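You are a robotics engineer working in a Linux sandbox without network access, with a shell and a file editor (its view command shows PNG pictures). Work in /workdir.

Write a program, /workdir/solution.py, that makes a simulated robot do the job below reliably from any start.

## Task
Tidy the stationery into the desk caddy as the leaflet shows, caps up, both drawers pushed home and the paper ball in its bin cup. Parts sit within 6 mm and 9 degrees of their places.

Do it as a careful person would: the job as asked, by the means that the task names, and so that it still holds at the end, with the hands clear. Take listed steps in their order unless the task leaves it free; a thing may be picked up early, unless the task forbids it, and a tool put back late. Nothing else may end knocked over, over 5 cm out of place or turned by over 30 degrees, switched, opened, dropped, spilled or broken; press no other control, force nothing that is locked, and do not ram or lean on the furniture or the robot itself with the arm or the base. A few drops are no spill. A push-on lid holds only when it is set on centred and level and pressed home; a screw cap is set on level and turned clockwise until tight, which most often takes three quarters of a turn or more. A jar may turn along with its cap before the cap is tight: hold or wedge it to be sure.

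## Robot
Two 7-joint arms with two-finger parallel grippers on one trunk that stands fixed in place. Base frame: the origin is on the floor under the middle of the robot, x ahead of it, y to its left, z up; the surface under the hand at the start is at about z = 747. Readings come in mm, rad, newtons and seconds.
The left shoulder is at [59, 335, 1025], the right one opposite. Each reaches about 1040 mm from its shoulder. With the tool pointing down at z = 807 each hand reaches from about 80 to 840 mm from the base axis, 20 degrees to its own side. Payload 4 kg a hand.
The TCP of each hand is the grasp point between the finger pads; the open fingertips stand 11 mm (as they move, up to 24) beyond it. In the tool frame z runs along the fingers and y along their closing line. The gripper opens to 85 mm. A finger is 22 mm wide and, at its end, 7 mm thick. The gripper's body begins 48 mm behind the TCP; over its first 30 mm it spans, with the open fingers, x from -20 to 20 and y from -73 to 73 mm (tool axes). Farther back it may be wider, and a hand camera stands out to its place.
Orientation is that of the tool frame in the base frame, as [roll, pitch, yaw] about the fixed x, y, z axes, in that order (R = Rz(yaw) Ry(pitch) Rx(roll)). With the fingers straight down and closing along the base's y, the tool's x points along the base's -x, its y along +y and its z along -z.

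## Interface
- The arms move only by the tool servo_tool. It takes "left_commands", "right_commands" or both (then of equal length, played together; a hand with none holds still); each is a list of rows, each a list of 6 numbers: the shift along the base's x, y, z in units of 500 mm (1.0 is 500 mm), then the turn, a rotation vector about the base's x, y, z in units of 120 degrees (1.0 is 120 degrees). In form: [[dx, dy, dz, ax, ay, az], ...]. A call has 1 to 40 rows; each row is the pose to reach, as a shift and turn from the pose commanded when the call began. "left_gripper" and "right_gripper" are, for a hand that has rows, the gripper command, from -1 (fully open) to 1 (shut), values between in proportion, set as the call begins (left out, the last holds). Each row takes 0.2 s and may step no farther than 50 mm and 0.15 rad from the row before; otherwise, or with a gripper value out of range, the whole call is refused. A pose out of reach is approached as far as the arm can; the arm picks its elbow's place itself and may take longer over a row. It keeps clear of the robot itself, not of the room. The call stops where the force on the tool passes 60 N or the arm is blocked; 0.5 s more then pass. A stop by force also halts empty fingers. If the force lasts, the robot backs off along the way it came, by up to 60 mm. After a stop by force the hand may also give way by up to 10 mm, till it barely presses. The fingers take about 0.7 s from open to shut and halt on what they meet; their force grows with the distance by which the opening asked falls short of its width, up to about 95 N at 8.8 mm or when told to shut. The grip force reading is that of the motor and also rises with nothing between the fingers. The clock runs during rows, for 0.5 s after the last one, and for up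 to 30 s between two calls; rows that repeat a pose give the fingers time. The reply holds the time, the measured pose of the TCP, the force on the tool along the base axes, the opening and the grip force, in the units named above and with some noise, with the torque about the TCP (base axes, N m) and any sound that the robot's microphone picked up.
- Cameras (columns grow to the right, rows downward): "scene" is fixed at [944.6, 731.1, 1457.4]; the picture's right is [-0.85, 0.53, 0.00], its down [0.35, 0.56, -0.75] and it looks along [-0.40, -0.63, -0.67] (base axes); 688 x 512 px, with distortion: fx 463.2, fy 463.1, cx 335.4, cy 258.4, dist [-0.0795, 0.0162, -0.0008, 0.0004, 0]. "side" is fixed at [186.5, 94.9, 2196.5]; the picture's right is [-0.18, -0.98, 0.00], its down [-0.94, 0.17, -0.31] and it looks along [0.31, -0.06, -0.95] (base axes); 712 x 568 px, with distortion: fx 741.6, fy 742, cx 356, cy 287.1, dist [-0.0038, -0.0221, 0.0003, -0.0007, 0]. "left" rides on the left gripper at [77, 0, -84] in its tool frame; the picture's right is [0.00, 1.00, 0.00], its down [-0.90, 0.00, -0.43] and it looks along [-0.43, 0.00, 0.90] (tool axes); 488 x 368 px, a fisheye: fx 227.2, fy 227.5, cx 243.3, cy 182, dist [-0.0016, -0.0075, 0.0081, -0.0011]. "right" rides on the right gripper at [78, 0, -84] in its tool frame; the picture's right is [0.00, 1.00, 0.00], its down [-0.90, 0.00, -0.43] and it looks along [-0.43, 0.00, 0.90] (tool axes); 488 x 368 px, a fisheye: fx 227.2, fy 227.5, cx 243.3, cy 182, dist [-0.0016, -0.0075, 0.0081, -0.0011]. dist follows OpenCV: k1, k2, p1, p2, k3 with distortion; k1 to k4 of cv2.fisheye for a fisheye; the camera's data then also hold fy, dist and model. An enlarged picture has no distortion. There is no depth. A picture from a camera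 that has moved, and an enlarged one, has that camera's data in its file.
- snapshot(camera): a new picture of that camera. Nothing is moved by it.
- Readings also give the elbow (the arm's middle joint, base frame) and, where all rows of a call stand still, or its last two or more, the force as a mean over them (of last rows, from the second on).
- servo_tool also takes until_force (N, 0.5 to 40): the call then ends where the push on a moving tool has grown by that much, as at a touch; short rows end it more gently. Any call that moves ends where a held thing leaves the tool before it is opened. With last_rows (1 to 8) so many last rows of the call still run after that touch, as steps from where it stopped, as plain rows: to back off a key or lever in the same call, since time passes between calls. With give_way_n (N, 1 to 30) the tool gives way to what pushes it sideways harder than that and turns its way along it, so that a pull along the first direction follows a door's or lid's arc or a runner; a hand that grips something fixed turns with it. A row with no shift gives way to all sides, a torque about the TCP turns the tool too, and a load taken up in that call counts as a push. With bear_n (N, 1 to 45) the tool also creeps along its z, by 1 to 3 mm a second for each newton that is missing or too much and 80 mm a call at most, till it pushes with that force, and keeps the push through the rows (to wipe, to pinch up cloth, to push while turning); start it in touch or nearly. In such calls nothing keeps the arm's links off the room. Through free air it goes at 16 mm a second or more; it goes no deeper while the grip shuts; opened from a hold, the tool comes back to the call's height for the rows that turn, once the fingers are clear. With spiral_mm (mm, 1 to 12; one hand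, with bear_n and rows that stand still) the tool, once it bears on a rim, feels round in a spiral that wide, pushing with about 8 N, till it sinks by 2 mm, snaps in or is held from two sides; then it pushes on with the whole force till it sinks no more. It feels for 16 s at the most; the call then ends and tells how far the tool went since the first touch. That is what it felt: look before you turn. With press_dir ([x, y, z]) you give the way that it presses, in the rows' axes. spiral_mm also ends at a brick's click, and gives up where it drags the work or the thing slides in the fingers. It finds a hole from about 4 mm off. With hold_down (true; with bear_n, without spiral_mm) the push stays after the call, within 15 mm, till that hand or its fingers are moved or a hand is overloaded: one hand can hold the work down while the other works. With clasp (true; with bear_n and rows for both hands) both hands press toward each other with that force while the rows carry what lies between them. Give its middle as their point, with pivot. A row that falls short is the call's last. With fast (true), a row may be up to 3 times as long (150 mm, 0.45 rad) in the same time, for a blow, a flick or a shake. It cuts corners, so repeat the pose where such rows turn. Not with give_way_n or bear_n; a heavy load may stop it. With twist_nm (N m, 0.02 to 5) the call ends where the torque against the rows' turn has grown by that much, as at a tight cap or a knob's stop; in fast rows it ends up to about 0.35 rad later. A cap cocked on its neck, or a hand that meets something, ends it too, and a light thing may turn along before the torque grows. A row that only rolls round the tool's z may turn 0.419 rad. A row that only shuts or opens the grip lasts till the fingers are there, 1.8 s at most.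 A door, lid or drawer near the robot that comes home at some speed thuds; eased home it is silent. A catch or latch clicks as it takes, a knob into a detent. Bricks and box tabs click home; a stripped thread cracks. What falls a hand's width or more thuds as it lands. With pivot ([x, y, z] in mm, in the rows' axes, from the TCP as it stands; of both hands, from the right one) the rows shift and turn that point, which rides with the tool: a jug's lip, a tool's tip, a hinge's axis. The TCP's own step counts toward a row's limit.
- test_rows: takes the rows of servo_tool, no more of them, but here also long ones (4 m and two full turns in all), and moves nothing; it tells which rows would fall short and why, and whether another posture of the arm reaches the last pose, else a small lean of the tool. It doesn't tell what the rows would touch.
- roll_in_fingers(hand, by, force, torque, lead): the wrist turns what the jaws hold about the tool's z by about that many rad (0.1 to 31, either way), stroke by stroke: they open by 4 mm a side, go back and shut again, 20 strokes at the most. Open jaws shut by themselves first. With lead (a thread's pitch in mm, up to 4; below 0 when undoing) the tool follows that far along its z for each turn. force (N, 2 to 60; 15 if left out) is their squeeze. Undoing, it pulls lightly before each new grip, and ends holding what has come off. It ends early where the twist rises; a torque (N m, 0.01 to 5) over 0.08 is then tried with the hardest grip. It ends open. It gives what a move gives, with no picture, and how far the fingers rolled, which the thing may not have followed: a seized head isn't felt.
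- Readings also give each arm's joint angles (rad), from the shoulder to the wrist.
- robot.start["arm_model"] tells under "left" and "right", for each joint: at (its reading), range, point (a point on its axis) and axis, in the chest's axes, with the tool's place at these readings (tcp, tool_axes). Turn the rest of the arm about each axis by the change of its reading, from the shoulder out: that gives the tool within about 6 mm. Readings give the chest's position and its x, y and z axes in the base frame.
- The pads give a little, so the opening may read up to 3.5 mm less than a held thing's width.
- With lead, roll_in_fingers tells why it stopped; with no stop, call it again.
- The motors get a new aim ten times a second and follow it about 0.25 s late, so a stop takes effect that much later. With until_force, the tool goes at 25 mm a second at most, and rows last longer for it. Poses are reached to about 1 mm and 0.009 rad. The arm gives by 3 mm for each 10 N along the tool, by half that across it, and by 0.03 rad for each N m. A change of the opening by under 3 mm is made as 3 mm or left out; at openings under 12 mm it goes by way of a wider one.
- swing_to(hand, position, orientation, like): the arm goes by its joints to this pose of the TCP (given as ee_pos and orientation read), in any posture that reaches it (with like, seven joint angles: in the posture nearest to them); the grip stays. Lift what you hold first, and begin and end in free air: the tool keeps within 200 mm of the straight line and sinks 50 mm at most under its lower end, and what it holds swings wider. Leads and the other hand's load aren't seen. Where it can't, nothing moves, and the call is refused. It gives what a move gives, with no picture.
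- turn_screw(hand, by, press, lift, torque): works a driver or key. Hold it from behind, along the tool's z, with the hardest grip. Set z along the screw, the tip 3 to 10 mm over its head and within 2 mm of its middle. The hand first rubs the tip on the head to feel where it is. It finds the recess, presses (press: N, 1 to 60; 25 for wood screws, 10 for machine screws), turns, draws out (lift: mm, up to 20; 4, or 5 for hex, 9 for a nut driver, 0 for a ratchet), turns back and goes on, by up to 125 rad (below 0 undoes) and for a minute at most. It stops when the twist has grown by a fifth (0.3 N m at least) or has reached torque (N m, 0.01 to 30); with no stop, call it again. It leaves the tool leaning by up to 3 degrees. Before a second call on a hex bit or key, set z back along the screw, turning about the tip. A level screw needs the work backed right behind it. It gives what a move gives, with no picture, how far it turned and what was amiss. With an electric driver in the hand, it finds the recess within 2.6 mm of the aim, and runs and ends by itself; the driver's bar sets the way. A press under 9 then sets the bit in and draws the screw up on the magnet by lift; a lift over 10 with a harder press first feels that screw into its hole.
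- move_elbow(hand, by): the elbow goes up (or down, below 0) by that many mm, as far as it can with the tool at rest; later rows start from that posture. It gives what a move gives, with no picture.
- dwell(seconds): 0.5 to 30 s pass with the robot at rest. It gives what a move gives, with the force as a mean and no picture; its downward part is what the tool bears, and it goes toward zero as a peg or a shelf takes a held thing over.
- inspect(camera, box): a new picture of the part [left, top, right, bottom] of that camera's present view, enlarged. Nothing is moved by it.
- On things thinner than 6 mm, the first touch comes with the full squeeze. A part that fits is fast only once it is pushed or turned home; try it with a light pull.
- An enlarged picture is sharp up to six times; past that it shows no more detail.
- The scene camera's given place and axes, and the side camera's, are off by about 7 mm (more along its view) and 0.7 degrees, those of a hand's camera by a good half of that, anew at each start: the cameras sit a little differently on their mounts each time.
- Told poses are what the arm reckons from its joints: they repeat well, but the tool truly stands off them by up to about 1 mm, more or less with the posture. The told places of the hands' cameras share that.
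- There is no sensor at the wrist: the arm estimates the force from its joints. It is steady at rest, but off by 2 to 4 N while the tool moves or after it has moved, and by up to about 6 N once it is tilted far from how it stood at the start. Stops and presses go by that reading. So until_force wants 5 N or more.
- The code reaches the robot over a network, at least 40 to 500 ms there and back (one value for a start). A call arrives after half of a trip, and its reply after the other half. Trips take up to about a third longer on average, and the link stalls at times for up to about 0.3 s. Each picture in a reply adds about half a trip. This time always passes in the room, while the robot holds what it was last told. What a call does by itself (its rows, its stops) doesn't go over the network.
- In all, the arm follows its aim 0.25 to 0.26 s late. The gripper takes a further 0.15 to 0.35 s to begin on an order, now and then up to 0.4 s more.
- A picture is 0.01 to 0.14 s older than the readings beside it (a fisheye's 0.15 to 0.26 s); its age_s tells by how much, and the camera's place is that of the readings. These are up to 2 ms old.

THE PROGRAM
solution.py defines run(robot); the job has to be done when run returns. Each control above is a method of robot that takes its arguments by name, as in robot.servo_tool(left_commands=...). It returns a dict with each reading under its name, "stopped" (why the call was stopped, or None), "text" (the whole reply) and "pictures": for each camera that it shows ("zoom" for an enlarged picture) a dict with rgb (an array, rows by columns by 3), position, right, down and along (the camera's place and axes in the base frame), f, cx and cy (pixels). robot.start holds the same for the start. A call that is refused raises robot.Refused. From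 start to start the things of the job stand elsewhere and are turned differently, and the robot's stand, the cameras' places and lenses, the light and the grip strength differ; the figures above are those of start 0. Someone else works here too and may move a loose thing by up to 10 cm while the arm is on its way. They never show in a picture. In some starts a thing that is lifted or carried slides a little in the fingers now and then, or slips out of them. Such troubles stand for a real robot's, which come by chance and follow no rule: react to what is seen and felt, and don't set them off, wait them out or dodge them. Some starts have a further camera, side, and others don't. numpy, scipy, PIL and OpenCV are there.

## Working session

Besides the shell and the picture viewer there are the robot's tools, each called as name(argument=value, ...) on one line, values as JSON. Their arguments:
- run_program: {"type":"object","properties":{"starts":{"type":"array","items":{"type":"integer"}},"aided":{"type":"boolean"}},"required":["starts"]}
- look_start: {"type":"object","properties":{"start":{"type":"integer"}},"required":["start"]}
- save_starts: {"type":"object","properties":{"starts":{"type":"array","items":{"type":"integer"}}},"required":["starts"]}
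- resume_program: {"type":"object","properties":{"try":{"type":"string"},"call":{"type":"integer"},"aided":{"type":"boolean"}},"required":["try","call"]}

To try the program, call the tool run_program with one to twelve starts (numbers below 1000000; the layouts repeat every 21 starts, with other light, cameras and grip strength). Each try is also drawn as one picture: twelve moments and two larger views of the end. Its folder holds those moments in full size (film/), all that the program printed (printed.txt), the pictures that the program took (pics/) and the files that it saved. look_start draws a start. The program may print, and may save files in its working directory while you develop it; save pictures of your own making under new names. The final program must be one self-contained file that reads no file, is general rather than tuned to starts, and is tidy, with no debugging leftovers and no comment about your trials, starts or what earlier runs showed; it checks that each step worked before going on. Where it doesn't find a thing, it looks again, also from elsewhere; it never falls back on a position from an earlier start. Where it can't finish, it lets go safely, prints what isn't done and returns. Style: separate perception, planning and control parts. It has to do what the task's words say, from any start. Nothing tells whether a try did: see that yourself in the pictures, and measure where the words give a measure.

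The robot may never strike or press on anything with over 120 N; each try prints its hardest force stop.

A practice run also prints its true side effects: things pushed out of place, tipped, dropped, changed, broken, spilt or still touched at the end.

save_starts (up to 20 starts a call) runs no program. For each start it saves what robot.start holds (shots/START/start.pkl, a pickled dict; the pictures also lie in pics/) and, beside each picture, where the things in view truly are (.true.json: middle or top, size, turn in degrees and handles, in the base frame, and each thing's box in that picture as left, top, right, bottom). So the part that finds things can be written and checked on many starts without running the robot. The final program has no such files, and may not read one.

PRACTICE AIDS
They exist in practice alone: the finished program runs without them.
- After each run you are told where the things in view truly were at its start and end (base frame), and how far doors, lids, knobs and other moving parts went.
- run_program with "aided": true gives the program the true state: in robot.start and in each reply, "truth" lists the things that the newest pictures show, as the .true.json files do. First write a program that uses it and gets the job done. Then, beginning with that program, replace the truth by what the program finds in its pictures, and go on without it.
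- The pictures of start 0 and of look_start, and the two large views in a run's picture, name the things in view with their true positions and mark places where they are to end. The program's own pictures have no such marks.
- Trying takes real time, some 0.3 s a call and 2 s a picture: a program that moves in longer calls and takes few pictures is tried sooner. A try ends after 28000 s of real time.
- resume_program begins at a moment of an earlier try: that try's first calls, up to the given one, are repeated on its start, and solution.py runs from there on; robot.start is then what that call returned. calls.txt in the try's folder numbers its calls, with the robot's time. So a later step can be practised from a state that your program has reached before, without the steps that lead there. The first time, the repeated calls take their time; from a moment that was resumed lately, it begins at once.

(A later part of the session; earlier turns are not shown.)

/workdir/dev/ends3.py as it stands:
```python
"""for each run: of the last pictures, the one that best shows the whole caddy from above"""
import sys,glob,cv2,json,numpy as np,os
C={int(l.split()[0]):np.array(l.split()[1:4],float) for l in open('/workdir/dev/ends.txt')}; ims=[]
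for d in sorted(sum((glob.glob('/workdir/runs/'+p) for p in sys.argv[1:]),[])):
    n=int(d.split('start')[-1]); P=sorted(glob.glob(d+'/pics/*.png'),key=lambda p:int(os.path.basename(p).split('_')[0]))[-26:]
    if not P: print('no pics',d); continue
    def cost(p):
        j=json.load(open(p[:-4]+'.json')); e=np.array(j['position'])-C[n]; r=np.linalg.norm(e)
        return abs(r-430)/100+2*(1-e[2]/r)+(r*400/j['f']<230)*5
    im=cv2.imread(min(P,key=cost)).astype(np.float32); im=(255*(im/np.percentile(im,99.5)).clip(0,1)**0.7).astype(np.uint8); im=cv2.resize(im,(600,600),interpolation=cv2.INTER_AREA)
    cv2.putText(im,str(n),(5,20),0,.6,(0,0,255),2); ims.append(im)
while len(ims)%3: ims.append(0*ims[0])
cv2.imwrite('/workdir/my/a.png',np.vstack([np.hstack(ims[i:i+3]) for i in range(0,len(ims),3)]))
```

View /workdir/runs/053_start215/film.png

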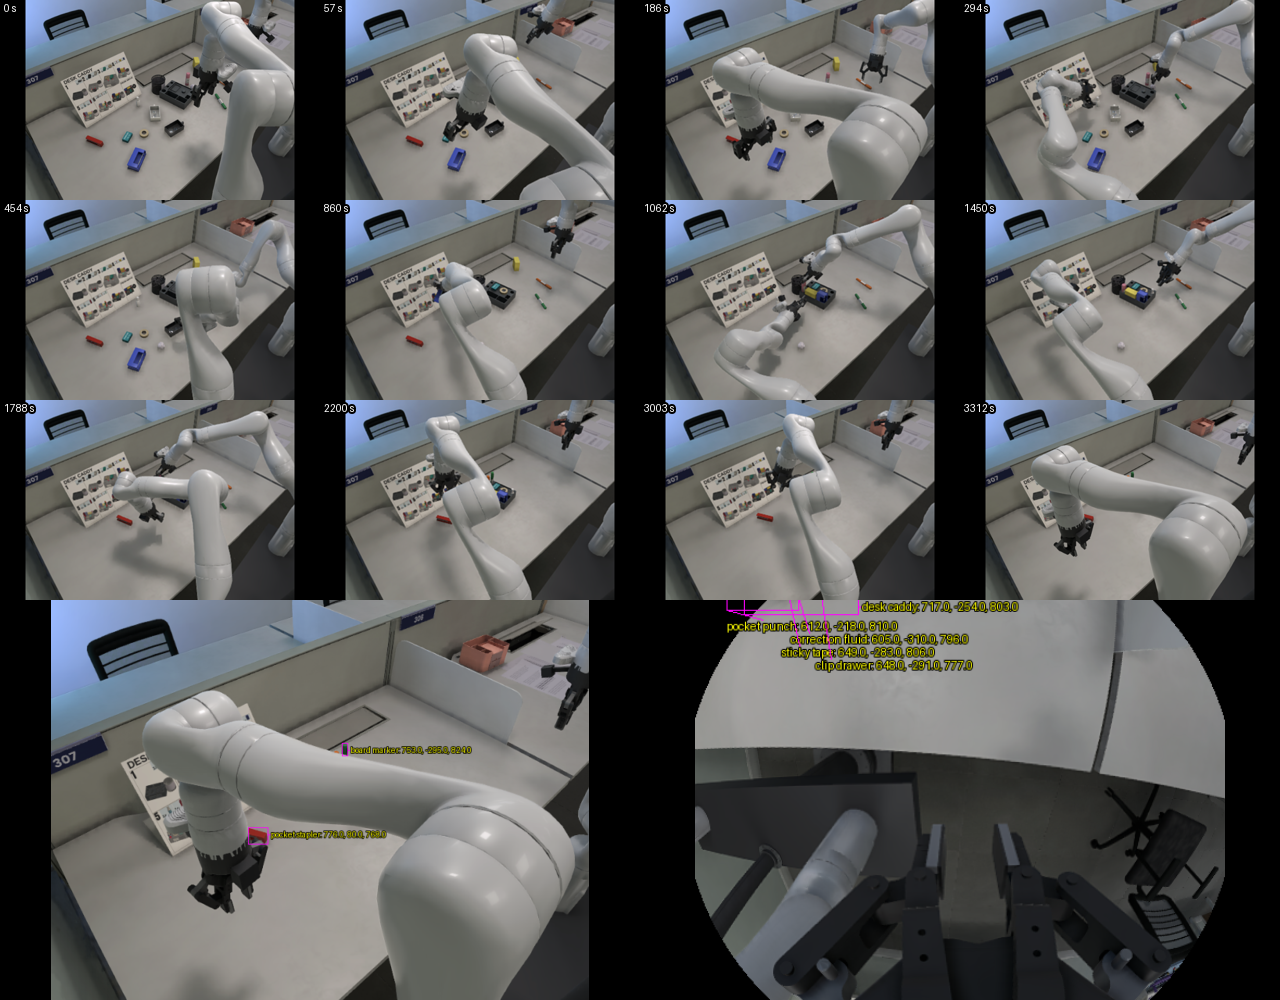

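View /workdir/my/a.png

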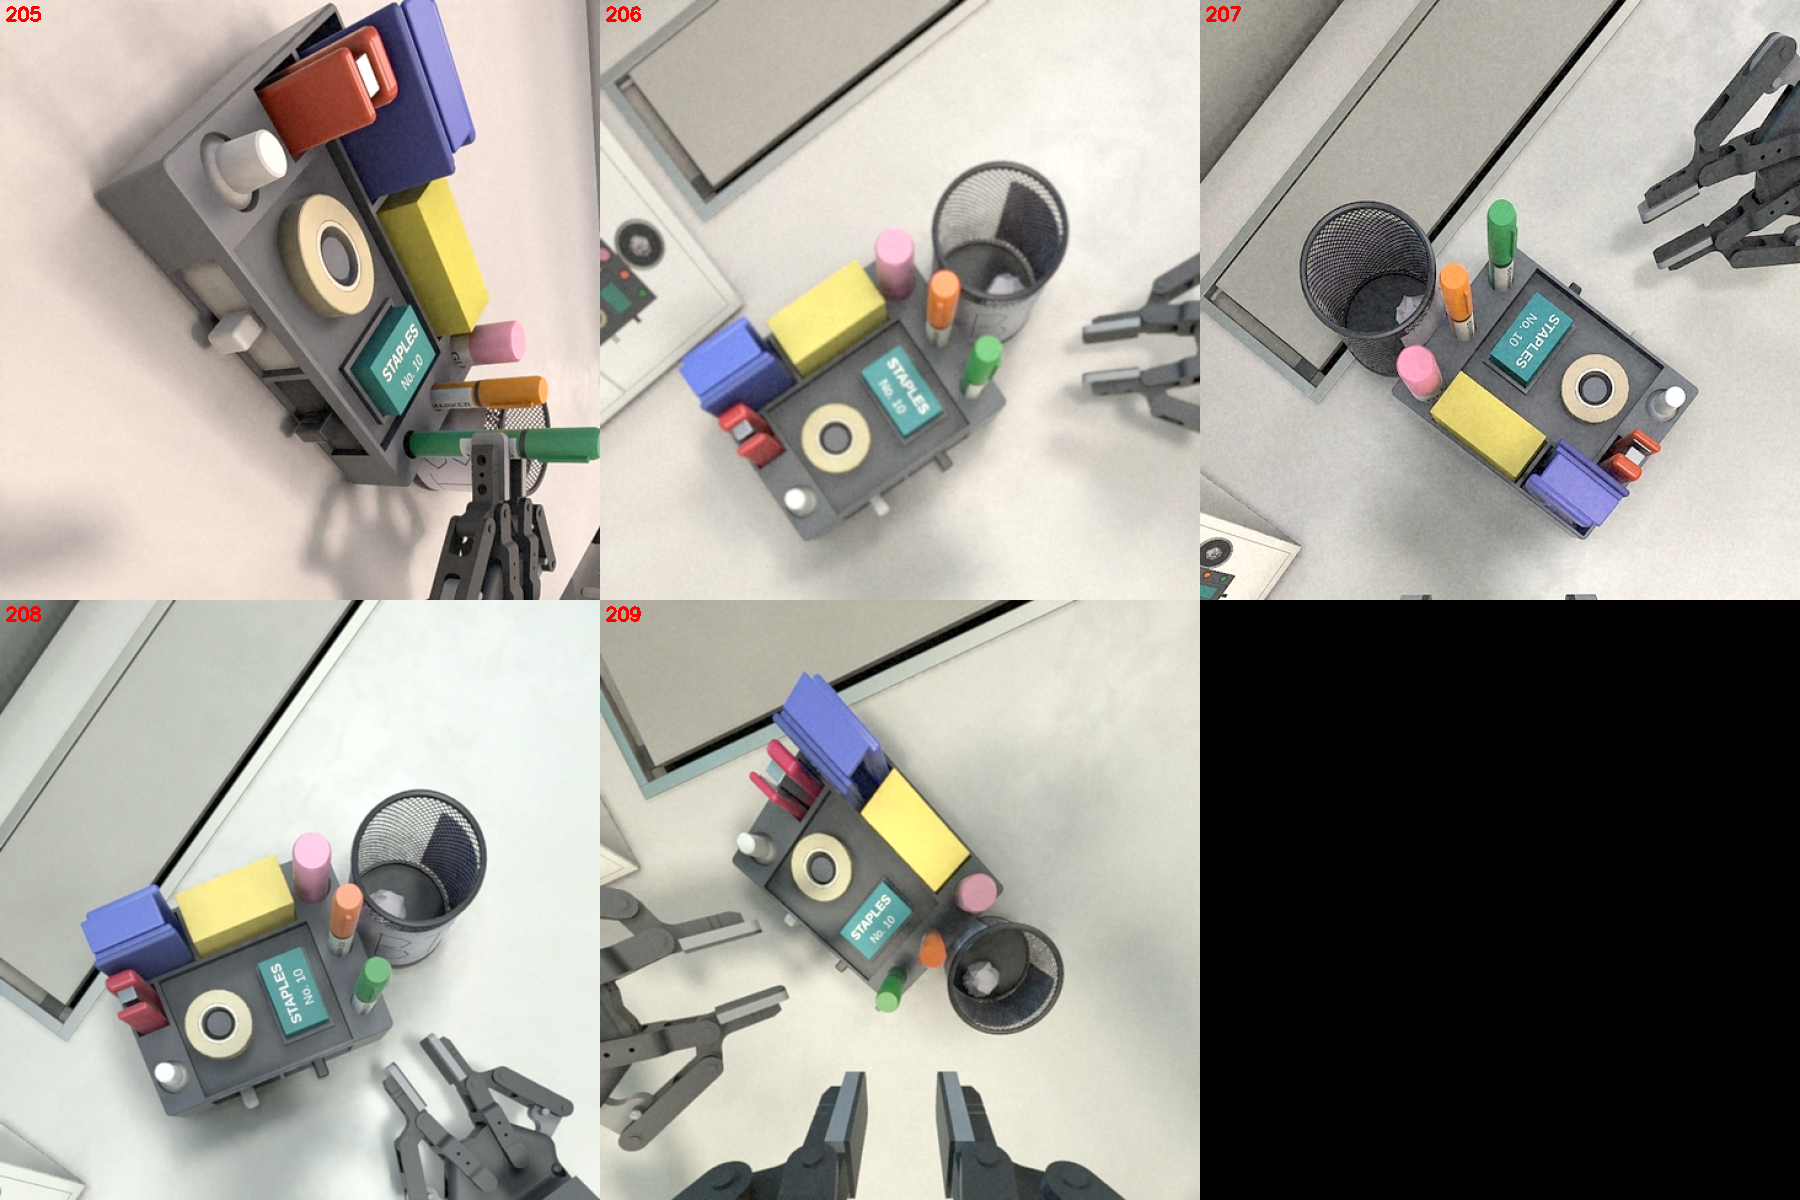

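```bash
cd /workdir && cat src/42_grips.py src/44_plan.py
```

```text
GAP = 5.0          # between a pad and the part while the fingers come and go
BACK_OFF = 55.0    # of the open hand along its fingers, before and after a grip
CUP_WALL = 12.0    # the room between the pads that the cup's curved wall needs


@dataclass
class Grips:
    """Ways to hold a part: the tool's poses in the part's frame, the widths held and what each costs."""
    tools: np.ndarray
    widths: np.ndarray
    costs: np.ndarray
    floors: np.ndarray    # how far the fingers have to stay above the desk

    def __add__(self, other):
        return Grips(*(np.r_[own, more] for own, more in zip(vars(self).values(), vars(other).values())))


def pinch_grips(part, axis, low, high):
    """Tool pose, width and cost of each sound grip that closes along an axis on the part between two corners."""
    solids, centre = part.shape.bulk.placed(np.eye(4), part.scale), part.shape.centre * part.scale
    corners = np.array(solids.bounds())
    low = np.maximum(corners[0], np.multiply(low, part.scale))
    high = np.minimum(corners[1], np.multiply(high, part.scale))
    points = grid(*([0] if along else np.linspace(a + 0.4, b - 0.4, int((b - a) / 1.6) + 2)
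                    for a, b, along in zip(low, high, axis)))
    first, last = low @ axis, high @ axis
    enter, leave = np.clip(solids.spans(points + first * axis, points + last * axis), 0, 1) * (last - first) + first
    near, far = np.where(enter < leave, enter, np.inf).min(0), np.where(enter < leave, leave, -np.inf).max(0)
    points, near, far = points[near < far], near[near < far], far[near < far]
    for forward in turn(axis, np.radians(np.arange(0, 360, 15))) @ np.roll(axis, 1):
        side = np.cross(axis, forward)
        u, v = points @ side, points @ forward
        moving = np.abs(forward) > 0.1
        limit = np.where(forward > 0, corners[1], -corners[0])[moving] - 2.0 - 11 * np.abs(side[moving])
        count = int(max(np.ptp(u) - 14, 0) / 9) // 2 * 2 + 1
        for across in (u.min() + u.max()) / 2 + np.linspace(-1, 1, count) * (count > 1) * (np.ptp(u) / 2 - 6):
            strip = np.abs(u - across) < 11
            deepest = np.min((limit - across * (side * np.sign(forward))[moving]) / np.abs(forward[moving]))
            for tip in np.unique(np.minimum(v[strip].min() + np.array([11, 16, 24, 36]), deepest)):
                under = strip & (v < tip) & (v > tip - 37)
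                if under.sum() < 8:
                    continue
                left, right = near[under].min(), far[under].max()
                touch = points[under & (near < left + 0.4) & (far > right - 0.4)]
                if len(touch) < 10 or not 8 < right - left < 78:
                    continue
                bearing = touch.mean(0)
                spread = np.sqrt(np.sum(np.var(touch, 0)))
                lever = np.linalg.norm(np.cross(centre - bearing, axis))
                margin = min(tip - bearing @ forward, 13 - abs(bearing @ side - across))
                cost = (1.5 + 0.05 * lever) / spread + 0.25 * max(6 - margin, 0) + 0.8 * (right - left > 66)
                position = across * side + (tip - fingertip(right - left)) * forward + (left + right) / 2 * axis
                yield frame(np.c_[side, axis, forward], position), right - left, cost


def all_grips(part):
    """The grips on a part with which nothing but the pads touches it, with the camera on either side."""
    found = [grip for axis, box in part.kind.pinches for grip in pinch_grips(part, axis, *box) if grip[2] < 1.8]
    tools, widths, costs = (np.array(column) for column in zip(*found))
    tools, widths, costs = np.r_[tools, tools @ frame(turn(EZ, np.pi))], np.tile(widths, 2), np.tile(costs, 2)
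    solids = part.shape.bulk.placed(np.eye(4), part.scale)
    free = np.all([solids.clearance(carried(tools, hand_balls(widths + extra)), 2) > 0.9
                   for extra in (3, 2 * GAP)], (0, 2))
    return Grips(tools[free], widths[free], costs[free], np.full(free.sum(), 0.8))


def pushes(drawer):
    """Tool poses, in a drawer's frame, at which the shut fingers just touch the end of its knob."""
    solids = drawer.shape.solids.placed(np.eye(4), drawer.scale)
    choices = grid(np.arange(0, 360, 30), (0, 15, 22, 30, 45, 60), np.arange(0, 360, 30), (16, 27))
    choices = choices[(choices[:, 1] > 0) | (choices[:, 0] == 0)]
    axes = Rotation.from_euler("ZYZ", choices[:, :3], degrees=True).as_matrix() @ turn(EX, np.pi)
    pads = (choices[:, 3:] * EZ - 90 * EY) * drawer.scale
    tools = frame(axes, pads - (fingertip(0) - 6) * axes[:, :, 2])[axes[:, 1, 2] > -0.4]
    balls = hand_balls(0.0)
    for _ in range(8):
        clearances = solids.clearance(carried(tools, balls))
        tools = shifted(tools, clearances.min(-1)[:, None] * EY)
    touching = np.take_along_axis(carried(tools, balls), clearances.argmin(-1)[:, None, None], 1)[:, 0]
    on_knob = (np.abs(touching[:, 0]) < 4.5) & (touching[:, 1] < -51.5 * drawer.scale)
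    return tools[(clearances.min(-1) < 0.2) & on_knob]


def cup_grips(caddy):
    """Tool poses, in the caddy's frame, that pinch the wall of its cup."""
    spin, lean, roll = np.radians(grid(np.arange(0, 360, 30), (-30, -15, 0, 15, 30), (0, 180))).T
    axes = turn(EZ, spin) @ turn(EY, lean) @ turn(EX, np.pi) @ turn(EZ, roll)
    return frame(axes, (np.r_[CUP, 94] + 40.3 * turn(EZ, spin)[:, :, 1]) * caddy.scale)
@dataclass
class Stop:
    """A pose at which a part is taken up or let go, with the offsets by which it leaves there."""
    pose: np.ndarray
    cost: float = 0.0
    out: float = None     # in the caddy: how far short of its seat
    lane: np.ndarray = None


@dataclass
class Reach:
    """One hand at one stop."""
    stop: Stop
    side: str
    tool: np.ndarray
    width: float


@dataclass
class Hold:
    """A part in a hand, with its pose in the tool's frame."""
    side: str
    part: Thing
    inside: np.ndarray
    width: float


class Planner:
    """Finds how to get a part to a goal, by way of the desk where one grip can't do it."""

    REGRIP = 2.5

    def __init__(self, arms, desk):
        self.arms, self.desk = arms, desk
        self._grips = {}

    def grips(self, part):
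        if part not in self._grips:
            self._grips[part] = all_grips(part)
        return self._grips[part]

    def seats(self, part):
        """The stops in the caddy. A drawer may be let go part way in, the ball above the cup's floor."""
        return [Stop(self.desk.seat(part, out), 0.01 * out, out) for out in part.kind.outs]

    def pickups(self, part):
        """The stops at which a part is taken up: as it lies or, failing that at arm's length, tipped a little."""
        outward = min(((part.middle - arm.shoulder) * (1, 1, 0) for arm in self.arms.values()), key=np.linalg.norm)
        tips = (0, 5, 10) if np.linalg.norm(outward) > 690 else (0,)
        return [Stop(part.turned(turn(unit(np.cross(outward, EZ)), np.radians(tip)))) for tip in tips]

    def spots(self, part, shunned, count=12):
        """Free places on the desk that both hands reach well, spread apart and away from the shunned solids."""
        desk = self.desk
        hull = cv2.convexHull(desk.ground.astype(np.float32))
        points = grid(np.arange(360, 760, 20), np.arange(-540, 541, 20), [desk.level + 15])
        points = points[[cv2.pointPolygonTest(hull, tuple(point[:2]), True) > -30 for point in points]]
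        room, apart = (solids.clearance(as_balls(points, part.radius), most)
                       for solids, most in ((desk.obstacles(part), 90), (shunned, 120)))
        costs = 0.008 * (90 - room) + 0.02 * (120 - apart) + 0.001 * np.linalg.norm(points[:, :2] - (500, 0), axis=1)
        chosen = []
        for i in np.argsort(costs):
            spread = all(np.linalg.norm(points[i] - points[j]) > 75 for j in chosen)
            if min(room[i], apart[i]) > 4 and len(chosen) < count and spread:
                chosen.append(i)
        return points[chosen] - 15 * EZ, costs[chosen]

    def rests(self, part, shunned=Solids()):
        """The stops at which a part may be set down on the desk."""
        kind, stops = part.kind, []
        spots, costs = self.spots(part, shunned)
        level = kind.slides and part.pose[2, 2] > 0.9
        for rank, up in enumerate(kind.ups[:1 if level else kind.steady]):
            count = 12 // min(kind.turns, 12) if abs(up[2]) else 12
            for pose in part.resting(up, np.arange(count) * np.pi / 6):
                stops += [Stop(shifted(pose, spot), cost + 0.3 * (rank > 0)) for spot, cost in zip(spots, costs)]
        return stops

    def lane(self, part, stop, ignored=()):
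        """The offsets along which a part leaves a stop for free air; None if something stands in that way."""
        desk, corners = self.desk, [np.zeros(3)]
        if stop.out is not None:
            corners.append(desk.way(part) * (part.kind.depth * part.scale - stop.out + 14))
        around, skin = desk.obstacles(part, *ignored), part.skin(stop.pose)
        for rise in range(0 if corners[-1][2] else 45, 150, 15):
            top = corners[-1] + rise * EZ
            if around.clearance(skin + np.r_[top, 0]).min() > 10:
                break
        lane = np.array(corners + [top])
        if stop.out is not None:
            swept = skin + as_balls(along(lane, 12))[:, None]
            seated = [other for other in desk.parts if other.seated]
            if desk.solids(part, desk.caddy, *seated, *ignored).clearance(swept).min() < 5:
                return None
        return lane

    def rate(self, arm, tools, widths, lane, solids, opening=2 * GAP, floors=0.8):
        """Postures at the lane's end and their costs, for a hand that works at each of the tool poses."""
        joints = np.zeros((len(tools), 2 * len(arm.SWIVELS), 7))
        costs = np.full(joints.shape[:2], np.inf)
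        back = -tools[:, None, :3, 2] * np.linspace(0, BACK_OFF, 4)[:, None] * (opening > 0)
        offsets = np.broadcast_to(along(lane, 18), (len(tools),) + along(lane, 18).shape)
        room, alive = np.full(len(tools), 8.0), np.arange(len(tools))
        for extra, shifts in ((opening, back[:, :1]), (opening, back[:, 1:]), (0, offsets)):
            balls = (carried(tools[alive], hand_balls(widths[alive] + extra))[:, None]
                     + as_balls(shifts[alive])[:, :, None])
            floor = np.min(balls[..., 2] - balls[..., 3], (1, 2), initial=np.inf) - self.desk.level
            room[alive] = np.minimum(room[alive], solids.clearance(balls, 8).min((1, 2), initial=8))
            alive = alive[(room[alive] > 0.8) & (floor > np.broadcast_to(floors, len(tools))[alive])]
        if len(alive):
            poses = [shifted(tools[alive], shift) for shift in (back[alive, -1], *lane)]
            found, strains = (np.array(column) for column in zip(*map(arm.postures, poses)))
            strain = strains.max(0) + 0.3 * np.ptp(found, axis=0).max(-1) ** 2
            strain[np.ptp(found, axis=0).max(-1) > 1.1] = np.inf
            strain[solids.clearance(arm.link_balls(found[1])[1], 15).min(-1) < 12] = np.inf
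            joints[alive], costs[alive] = found[-1], strain + 1.5 * (1 - room[alive, None] / 8) ** 2
        return joints, costs

    def guess(self, part, grips, stops):
        """A lower bound on the cost of each twin of each grip of each hand at each stop."""
        held = part.kind.twins[:, None] @ grips.tools
        low = carried(held, hand_balls(grips.widths)[:, LOWEST] + grips.floors[:, None, None] * (0, 0, 0, 1))
        bounds = np.full((len(stops), len(self.arms)) + held.shape[:2], np.inf, np.float32)
        for bound, stop in zip(bounds, stops):
            down = held[..., :3, 2] @ -stop.pose[2, :3]
            fit_ = down > -0.1
            fit_[fit_] = np.min(low[fit_] @ np.r_[stop.pose[2, :3], -1], -1) + stop.pose[2, 3] > self.desk.level
            tools = stop.pose @ held[fit_]
            for row, arm in zip(bound, self.arms.values()):
                span = np.linalg.norm(arm.wrist(tools) - arm.shoulder, axis=-1)
                row[fit_] = np.where(span < arm.reach, 0.8 * (1 - down[fit_]) + (span / arm.reach) ** 12, np.inf)
            yield bound

    def push(self, drawer, stroke, ignored=()):
        """The cost, the side and the pose of the tool with shut fingers that best push a drawer home over a stroke."""
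        desk = self.desk
        tools, way = desk.seat(drawer) @ pushes(drawer), desk.way(drawer)
        heights = tools[:, 2, 3] + fingertip(0) * tools[:, 2, 2] - desk.level
        lane = np.array([np.zeros(3), stroke * way, stroke * way + 50 * EZ])
        costs = [self.rate(arm, tools, np.zeros(len(tools)), lane, desk.obstacles(drawer, *ignored), 0)[1].min(-1)
                 + 1.5 * np.abs(0.3 + tools[:, :3, 2] @ way) + 0.03 * heights for arm in self.arms.values()]
        hand, best = np.unravel_index(np.argmin(costs), np.shape(costs))
        return np.min(costs), list(self.arms)[hand], tools[best]

    def effort(self, part, ignored=()):
        """What it would cost to get a part into its seat if the ignored parts weren't there."""
        reaches, cost = self.plan(part, self.seats(part), ignored=ignored)
        if reaches and part.kind.slides:
            cost += self.push(part, reaches[-1].stop.out + 12, ignored)[0]
        return cost

    def blockers(self, part):
        """The fewest loose parts that have to go before a part can get to its seat; None if that doesn't help."""
        if np.isfinite(self.effort(part)):
            return []
        mouth = self.desk.seat(part, 100)[:3, 3]
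        going = sorted((other for other in self.desk.loose() if other is not part),
                       key=lambda other: -min(np.linalg.norm(other.middle - site) for site in (mouth, part.middle)))
        cost = self.effort(part, going)
        if not np.isfinite(cost):
            return None
        for other in list(going):
            fewer = [each for each in going if each is not other]
            if self.effort(part, fewer) <= cost + self.REGRIP + 1:
                going = fewer
        return going[::-1]

    def awkwardness(self, poses):
        """By how many mm the work at the caddy would be too far off, or too near the leaflet, at each of the poses."""
        desk = self.desk
        points = apply(poses, np.r_[grid((-75, 75), (-45, 45), [50]), grid((-30, 30), [FRONT - 90], [20])])
        shoulders = np.array([arm.shoulder for arm in self.arms.values()])
        spans = np.linalg.norm(points[:, :, None, :2] - shoulders[:, :2], axis=-1)
        room = (desk.leaflet + desk.unseen).clearance(as_balls(points), 130)
        return np.max([spans.min(-1) - 800, spans.max(-1) - 960, 125 - room], (0, 2))

    def haul(self, part):
        """The poses through which to drag the caddy to a handy place clear of a part, by a short and free way."""
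        desk, caddy = self.desk, self.desk.caddy
        cup = apply(caddy.pose, [np.r_[CUP, 0] * caddy.scale])[0]
        moves = grid(np.arange(-240, 81, 20), np.arange(-200, 201, 20), [0], np.radians(np.arange(-90, 91, 10)))
        moves = moves[:, None] * np.linspace(0, 1, 7)[:, None]
        paths = frame(turn(EZ, moves[..., 3]), cup + moves[..., :3]) @ shifted(caddy.pose, -cup)
        costs = np.linalg.norm(apply(paths[:, -1], [caddy.shape.centre])[:, 0] - caddy.middle, axis=1) / 50
        costs += 2 * np.abs(moves[:, -1, 3]) + self.awkwardness(paths[:, -1]).clip(0) / 8
        if part.bottom < desk.level + 3:
            costs += (60 - self.berth(part, paths[:, -1])) / 12
        best = np.argsort(costs)[:120]
        swept = [self.swept(path)[0] for path in paths[best]]
        costs = costs[best] + [1.5 * len(parts) + 3 * (part in parts) for parts in swept]
        return paths[best[costs.argmin()]]

    def berth(self, part, poses):
        """How far the caddy would stay from a part at each of the poses, up to 60 mm."""
        caddy = self.desk.caddy
        return caddy.solids().clearance(part.skin(caddy.pose @ inverse(poses) @ part.pose), 60).min(-1)

    def swept(self, path):
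        """The loose parts that lie in the room that the caddy needs along a path, and that room."""
        desk, footprint = self.desk, self.desk.footprint(path[-1])

        def in_the_way(part):
            berths = self.berth(part, path)
            return berths.min() < min(berths[0] - 0.5, 8) or footprint.clearance(part.skin(part.pose)).min() < 8

        solids = sum((desk.caddy.shape.solids.placed(pose, desk.caddy.scale) for pose in path[1:]), footprint)
        return list(filter(in_the_way, desk.loose())), solids

    def handle(self, path):
        """The side, and the tool's pose in the caddy's frame, that best drag the caddy along a path."""
        desk, grips = self.desk, cup_grips(self.desk.caddy)
        riding, widths = [part for part in desk.parts if part.seated], np.full(len(grips), CUP_WALL)
        lane, costs = np.array([np.zeros(3), 10 * EZ]), []
        for arm in self.arms.values():
            rated = [self.rate(arm, path[0] @ grips, widths, lane, desk.obstacles(desk.caddy))]
            rated += [self.rate(arm, pose @ grips, widths, lane, desk.obstacles(desk.caddy, *riding))
                      for pose in path[3::3]]
            joints, strains = (np.array(column) for column in zip(*rated))
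            costs.append(np.min(strains.max(0) + 0.3 * np.ptp(joints, axis=0).max(-1) ** 2, -1) + grips[:, 2, 2])
        if not np.isfinite(np.min(costs)):
            raise Setback("no hand can drag the caddy")
        hand, best = np.unravel_index(np.argmin(costs), np.shape(costs))
        return list(self.arms)[hand], grips[best]

    def plan(self, part, goals, hold=None, ignored=()):
        """The reaches, in turn taking up and letting go, that bring the part to one of the goals, and their cost."""
        if not goals:
            return None, np.inf
        grips, solids = self.grips(part), self.desk.obstacles(part, *ignored)
        if hold:
            grips = grips + Grips(inverse(hold.inside)[None], [hold.width], [0.0], [-2.0])
        search = Regrips(self, part, grips, solids, ignored)
        first = np.full((len(self.arms), len(grips.costs)), np.inf if hold else 0.0)
        if hold:
            first[list(self.arms).index(hold.side), -1] = 0
        ends, between = search.add(goals), []
        for start in [None] if hold else search.add(self.pickups(part)):
            reaches, cost = search.best(start, first.ravel(), [], ends)
            if cost > self.REGRIP + 3:
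                between = between or search.add(self.rests(part))
                reaches, cost = search.best(start, first.ravel(), between, ends)
            if reaches:
                break
        return reaches, cost


def along(corners, step):
    """Points at most a step apart on the lines through the corners."""
    pieces = [np.linspace(a, b, int(np.linalg.norm(b - a) / step) + 2)[1:] for a, b in zip(corners, corners[1:])]
    return np.concatenate([corners[:1], *pieces])


class Regrips:
    """A cheapest-way search over stops and holds (a hand with a grip) that checks only what it comes to use."""

    def __init__(self, planner, part, grips, solids, ignored):
        self.planner, self.part, self.grips, self.solids, self.ignored = planner, part, grips, solids, ignored
        self.stops = []
        self.costs = np.zeros((0, len(planner.arms) * len(grips.costs)), np.float32)
        self.twins = np.zeros(self.costs.shape, np.int8)     # the best twin, or -1 while unchecked
        self.hold_costs = np.tile(grips.costs, len(planner.arms)).astype(np.float32)
        self.bounds = []

    def add(self, stops):
        costs = [bound.min(1).ravel() for bound in self.planner.guess(self.part, self.grips, stops)]
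        self.costs = np.r_[self.costs, np.reshape(costs, (-1, self.costs.shape[1]))]
        self.twins = np.r_[self.twins, np.full((len(stops), self.costs.shape[1]), -1, np.int8)]
        self.stops += stops
        return list(range(len(self.stops) - len(stops), len(self.stops)))

    def check(self, index, holds):
        """Replaces the guessed costs of some holds at a stop by the true ones."""
        stop, count = self.stops[index], len(self.grips.costs)
        if stop.lane is None:
            stop.lane = self.planner.lane(self.part, stop, self.ignored)
        if stop.lane is None:
            self.costs[index], self.twins[index] = np.inf, 0
            return
        bounds = next(self.planner.guess(self.part, self.grips, [stop]))
        for hand, arm in enumerate(self.planner.arms.values()):
            grips = holds[holds // count == hand] % count
            costs = bounds[hand][:, grips]
            twin, column = np.nonzero(np.isfinite(costs))
            tools = stop.pose @ self.part.kind.twins[twin] @ self.grips.tools[grips[column]]
            costs[twin, column] += self.planner.rate(arm, tools, self.grips.widths[grips[column]], stop.lane,
                                                     self.solids, floors=self.grips.floors[grips[column]])[1].min(-1)
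            self.costs[index, hand * count + grips] = costs.min(0)
            self.twins[index, hand * count + grips] = costs.argmin(0)

    def cheapest(self, start, first, between, ends):
        """The cheapest chain as things are known: its links (stop, hold, cost of each hold there) and its cost."""
        fixed = np.array([stop.cost for stop in self.stops], np.float32)[:, None]
        so_far = [(first if start is None else self.costs[start]) + self.hold_costs]
        arrivals, middle = [], self.costs[between]
        for _ in range(3 if between else 0):
            arrivals.append((so_far[-1] + middle).min(1, keepdims=True) + fixed[between] + self.planner.REGRIP)
            so_far.append((arrivals[-1] + middle).min(0) + self.hold_costs)
        totals = np.array(so_far)[:, None] + (self.costs[ends] + fixed[ends])
        layer, end, hold = np.unravel_index(totals.argmin(), totals.shape)
        links = [(ends[end], hold, totals[layer, end])]
        for layer in range(layer, 0, -1):
            row = np.argmin(arrivals[layer - 1][:, 0] + middle[:, hold])
            links.append((between[row], hold, links[-1][2] - so_far[layer] + middle[row] + self.hold_costs))
            hold = np.argmin(so_far[layer - 1] + middle[row])
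            links.append((between[row], hold, so_far[layer - 1] + middle[row]))
        if start is not None:
            links.append((start, hold, links[-1][2]))
        return links[::-1], totals.min()

    def best(self, start, first, between, ends):
        for _ in range(400):
            with np.errstate(invalid="ignore"):
                links, cost = self.cheapest(start, first, between, ends)
            unchecked = [link for link in links if self.twins[link[:2]] < 0]
            if not np.isfinite(cost):
                break
            if not unchecked:
                return [self.reach(index, hold) for index, hold, _ in links], float(cost)
            outer = [link for link in unchecked if link[0] not in between]
            for index, hold, merits in outer or unchecked:
                open_ = np.flatnonzero((self.twins[index] < 0) & np.isfinite(merits))
                batch = (300 if outer else 60) // int(np.sqrt(self.part.kind.turns))
                self.check(index, np.union1d(open_[np.argsort(merits[open_])[:batch]], [hold]))
        return None, np.inf

    def reach(self, index, hold):
        hand, grip = divmod(hold, len(self.grips.costs))
        stop = self.stops[index]
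        tool = stop.pose @ self.part.kind.twins[self.twins[index, hold]] @ self.grips.tools[grip]
        return Reach(stop, list(self.planner.arms)[hand], tool, self.grips.widths[grip])
```

```bash
cd /workdir && cat src/80_job.py; OMP_NUM_THREADS=1 python3 dev/ends3.py '053_*21[0-4]'
```

```text
def backed(tool, distance=BACK_OFF):
    return shifted(tool, -distance * tool[:3, 2])


def groping(jams, way):
    """How far to aim beside a seat after so many jams at its mouth: in a spiral round the way in."""
    count = max(jams - 1, 0) % 10
    return 0.75 * np.sqrt(count) * turn(way, 2.4 * count) @ EX


class Tidier:
    """Puts the parts away one by one, checking each step and trying again after a setback."""

    TRIES = 8
    ROUNDS = 3
    PATIENCE = 3600.0  #DEV
    #FINAL PATIENCE = 5400.0    # s, after which no further try is begun

    def __init__(self, robot):
        self.hands, self.desk = Hands(robot), Desk()
        self.mover = Mover(self.hands, self.desk)
        self.scout = Scout(self.hands, self.mover, self.desk)
        self.planner = Planner(self.hands.arms, self.desk)
        self.jams = dict.fromkeys(self.desk.parts, 0)

    def tidy(self):
        if not dev_resume(self) and not self.persist(self.scout.explore):  #DEV
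        #FINAL if not self.persist(self.scout.explore):
            return
        for _ in range(self.ROUNDS):
            for part in self.desk.parts:
                if not part.seated:
                    if dev_skip(part): continue  #DEV
                    dev_checkpoint(self, part)  #DEV
                    self.persist(self.put_away, part)
            self.let_go()
            self.persist(self.scout.review)
            if not [name for name in self.undone() if name in CONFIG.get('only', [name])]: return  #DEV
            if not self.undone():
                return

    def undone(self):
        return [part.kind.name for part in self.desk.parts if not part.seated]

    def persist(self, step, *arguments):
        """Tries a step until it works, and gives whether it did; before each try, finds again what has strayed."""
        for _ in range(self.TRIES):
            if self.hands.reading["time_s"] > self.PATIENCE:
                raise Setback("too many setbacks")
            try:
                self.scout.recall()
                step(*arguments)
                return True
            except Setback as setback:
                dev_note('SETBACK', arguments[0] if arguments else None, str(setback))  #DEV
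                print(f"Setback: {setback}")
        return False

    def put_away(self, part):
        desk, scout, mover, planner = self.desk, self.scout, self.mover, self.planner
        in_hand = mover.hold and mover.hold.part is part and part.oriented
        if not (in_hand and planner.plan(part, planner.seats(part), mover.hold)[0]):
            self.let_go()
        scout.recall()
        scout.locate(desk.caddy if mover.hold else part)
        scout.audit(part)
        if mover.hold or not (desk.at_home(part) or desk.in_bay(part)):
            if not mover.hold:
                self.clear_way(part)
            self.bring(part, lambda: planner.seats(part))
            if not part.kind.slides:
                part.pose = shifted(part.pose, -desk.offset(part)[0] * desk.way(part))
                scout.locate(part)
        if desk.in_bay(part):
            self.push_home(part)
        dev_note('DONE' if desk.at_home(part) else 'NOT HOME', part, np.round(desk.offset(part), 1))  #DEV
        if not desk.settle(part):
            raise Setback(f"the {part.kind.name} isn't home")

    def clear_way(self, part):
        """Moves aside the loose parts that keep a part from its seat, and the caddy if that isn't enough."""
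        blockers = self.planner.blockers(part)
        if blockers is None:
            self.move_caddy(part)
            self.scout.locate(part)
            blockers = self.planner.blockers(part) or []
        self.set_aside(blockers, self.desk.footprint(self.desk.caddy.pose) + part.solids())

    def set_aside(self, parts, room):
        for part in parts:
            dev_note('blocker', part)  #DEV
            self.scout.locate(part)
            self.bring(part, lambda: self.planner.rests(part, room))

    def move_caddy(self, part):
        """Drags the caddy by its cup to where the hands can work on it and get at a part."""
        hands, mover, caddy = self.hands, self.mover, self.desk.caddy
        self.scout.locate(caddy)
        path = self.planner.haul(part)
        dev_note('HAUL', caddy, step_between(path[0], path[-1]) * [1, 1, 1, 57, 57, 57])  #DEV
        if sum(gap(path[0], path[-1])) < 1:
            raise Setback("the caddy stands well, but a part can't be got into it")
        self.set_aside(*self.planner.swept(path))
        side, grip = self.planner.handle(path)
        with self.fingers_round(caddy, side, path @ grip, CUP_WALL):
            hands.grip(side, 0)
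            for tool in path[1:] @ grip:
                stuck = mover.line(side, shifted(tool, EZ), 6, 3 * TOUCH)
                caddy.pose = shifted(hands.pose(side), -EZ) @ inverse(grip)
                self.desk.follow_caddy()
                if stuck:
                    break
        self.open_and_back(side, CUP_WALL)
        self.scout.locate(caddy)
        dev_note('HAULED', caddy, step_between(path[-1], caddy.pose) * [1, 1, 1, 57, 57, 57])  #DEV

    def bring(self, part, goals):
        """Takes a part to one of the stops that `goals` lists, by way of the desk if need be."""
        for _ in range(10):
            reaches, _ = self.planner.plan(part, goals(), self.mover.hold)
            dev_plan(part, reaches, _)  #DEV
            if not reaches:
                raise Setback(f"no way to move the {part.kind.name}")
            if not self.mover.hold:
                self.take(part, reaches[0])
            elif self.put(reaches[0]) and len(reaches) == 1:
                return
        part.oriented = False
        raise Setback(f"the {part.kind.name} won't come to its place")

    @contextmanager
    def fingers_round(self, thing, side, tools, width):
        """Brings open fingers round a thing at the first of some tool poses; a setback there takes them away again."""
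        grip = inverse(thing.pose) @ tools[0]
        self.mover.rise(side)
        self.hands.grip(side, width + 2 * GAP)
        self.mover.go(side, [backed(tools[0]), *tools])
        pose = self.scout.glance(thing, side)
        if pose is None:
            raise Setback(f"the {thing.kind.name} isn't where it was")
        thing.pose = pose
        try:
            if self.mover.line(side, pose @ grip, 4, TOUCH, 1.5):
                raise Setback(f"the fingers met something at the {thing.kind.name}")
            yield
        except Setback:
            thing.oriented &= thing is self.desk.caddy
            self.open_and_back(side, width)
            raise

    def open_and_back(self, side, width):
        self.mover.hold = None
        self.hands.grip(side, width + 2 * GAP)
        self.mover.line(side, backed(self.hands.pose(side)), 8)

    def take(self, part, reach):
        hands, side, rise = self.hands, reach.side, reach.stop.lane[-1]
        tipping = inverse(part.pose) @ reach.stop.pose
        with self.fingers_round(part, side, [reach.tool, shifted(reach.tool, rise)], reach.width):
            self.close(side, reach.width, part.kind)
        self.mover.hold = Hold(side, part, inverse(hands.pose(side)) @ part.pose @ tipping, reach.width)
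        self.mover.line(side, shifted(hands.pose(side), rise), 10)
        self.scout.measure_held()

    def close(self, side, width, kind):
        """Closes the fingers on a part of that width, no harder than it takes to hold it."""
        hands, last = self.hands, -2 * GAP
        for short, enough in kind.squeezes:
            if short - last < hands.LEAST_CHANGE:
                hands.grip(side, width + hands.LEAST_CHANGE)
            hands.grip(side, width - short)
            hands.settle()
            dev_note('squeeze', None, kind.name, round(hands.width(side) - width, 1), short, hands.pinch(side))  #DEV
            if hands.width(side) > width + 4:
                break
            if hands.pinch(side) > enough:
                return
            last = short
        raise Setback(f"the fingers didn't close on the {kind.name} as they should")

    def put(self, reach):
        """Carries the held part to a stop and lets go; gives False if it has slid so that the plan no longer fits."""
        mover, hold, stop = self.mover, self.mover.hold, reach.stop
        goal = reach.tool @ hold.inside
        in_caddy = inverse(self.desk.caddy.pose) @ goal
        mover.go(hold.side, [*(shifted(reach.tool, offset) for offset in stop.lane[::-1]), backed(reach.tool)])
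        if slid(self.scout.measure_held(1, stop.out is not None)):
            return False
        if stop.out is None:
            mover.line(hold.side, shifted(goal, 4 * EZ) @ inverse(hold.inside), 4, TOUCH)
            mover.line(hold.side, shifted(goal, -0.5 * EZ) @ inverse(hold.inside), 1, TOUCH)
        else:
            inserted = False
            try:
                inserted = not slid(gap(goal, self.desk.caddy.pose @ in_caddy)) and self.insert(in_caddy, stop)
            finally:
                if mover.hold and not inserted:
                    self.draw_out()
            if not inserted:
                return False
        self.open_and_back(hold.side, hold.width)
        return True

    def insert(self, place, stop):
        """Leads the held part to a pose in the caddy's frame, watched by both cameras; gives whether it got there."""
        mover, desk, hold = self.mover, self.desk, self.mover.hold
        part = hold.part
        depth = part.kind.depth * part.scale - stop.out

        def goal():
            return desk.caddy.pose @ shifted(place, groping(self.jams[part], part.kind.way))

        def advance(short, pace, force=TOUCH):
            return mover.line(hold.side, shifted(goal(), short * desk.way(part)) @ inverse(hold.inside), pace, force)

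        def watch(watches=1):
            """How far the part is short of its goal and beside its way, and whether it has slid."""
            slide = self.scout.measure_held(watches, True)
            miss = part.pose[:3, 3] - goal()[:3, 3]
            dev_note('miss', None, round(miss @ desk.way(part) - depth, 1), step_between(goal(), part.pose) * [1, 1, 1, 57, 57, 57])  #DEV
            return miss @ desk.way(part), np.linalg.norm(np.cross(miss, desk.way(part))), slid(slide)

        if part.kind.slides:
            advance(depth + 14, 5)
            watch()
        for _ in range(5):
            advance(depth + 3, 4)
            _, beside, has_slid = watch(2 if self.jams[part] else 1)
            if has_slid:
                return False
            if beside > 0.4 * max(part.kind.leeway, 4):
                continue
            advance(max(depth - 7, 0), 1.5)
            short = watch()[0]
            dev_note('entered' if short < depth - 3 else 'JAM', None, round(short - depth, 1))  #DEV
            if short < depth - 3:
                if short > 5:
                    advance(4, 4)
                advance(-0.5, 1)
                return depth < 15 or watch()[0] < max(part.kind.leeway, 4, depth - 35)
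            advance(depth + 5, 5, None)
            self.jams[part] += 1
        return False

    def draw_out(self):
        """Takes the held part straight back from its seat until it is clear of the caddy."""
        side, part = self.mover.hold.side, self.mover.hold.part
        length = part.kind.depth * part.scale + 14 - self.desk.offset(part)[0]
        if length > 2:
            self.mover.line(side, shifted(self.hands.pose(side), length * self.desk.way(part)), 6)

    def let_go(self):
        """Sets down what is held: at a free place if there is a way to one, else straight below the hand."""
        mover = self.mover
        with suppress(Setback):
            if mover.hold:
                part = mover.hold.part
                self.bring(part, lambda: self.planner.rests(part))
        with suppress(Setback):
            if mover.hold:
                drop = mover.hold.part.bottom - self.desk.level + 1
                mover.line(mover.hold.side, shifted(self.hands.pose(mover.hold.side), -drop * EZ), 4, TOUCH)
        if mover.hold:
            mover.hold.part.lose()
            self.open_and_back(mover.hold.side, mover.hold.width)

    def withdraw(self):
        """Leaves the hands empty and clear of everything."""
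        with suppress(Setback):
            self.let_go()
        for side in SIDES:
            with suppress(Setback):
                self.mover.park(side, self.desk.caddy.pose)

    def push_home(self, drawer):
        """Pushes a drawer in by its knob with the shut fingers, till it is seen to be at its stop."""
        mover, desk = self.mover, self.desk
        for past in (2.0, 3.0, 4.5):
            stroke, way = desk.offset(drawer)[0] + 12, desk.way(drawer)
            cost, side, tool = self.planner.push(drawer, stroke)
            if not np.isfinite(cost):
                raise Setback(f"no room to push the {drawer.kind.name}")
            mover.rise(side)
            self.hands.grip(side, 0)
            mover.go(side, [shifted(tool, stroke * way), tool])
            if not mover.line(side, shifted(tool, 3 * way), 4, TOUCH):
                mover.line(side, shifted(tool, -past * way), 0.8, 1.5 * TOUCH)
            out = (self.hands.pose(side) - tool)[:3, 3] @ way
            drawer.pose = desk.seat(drawer, max(out, 0))
            mover.line(side, shifted(tool, (out + 14) * way), 8)
            mover.rise(side)
            self.scout.measure_drawer(drawer)
            if drawer.seated or not desk.in_bay(drawer):
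                return


def slid(slide):
    return slide[0] > 3.5 or slide[1] > 5


def run(robot):
    tidier = Tidier(robot)
    try:
        tidier.tidy()
    except Setback as setback:
        print(f"Giving up: {setback}")
    finally:
        tidier.withdraw()
        undone = tidier.undone()
        print("Not done: " + ", ".join(undone) if undone else "All parts are in the caddy.")
```

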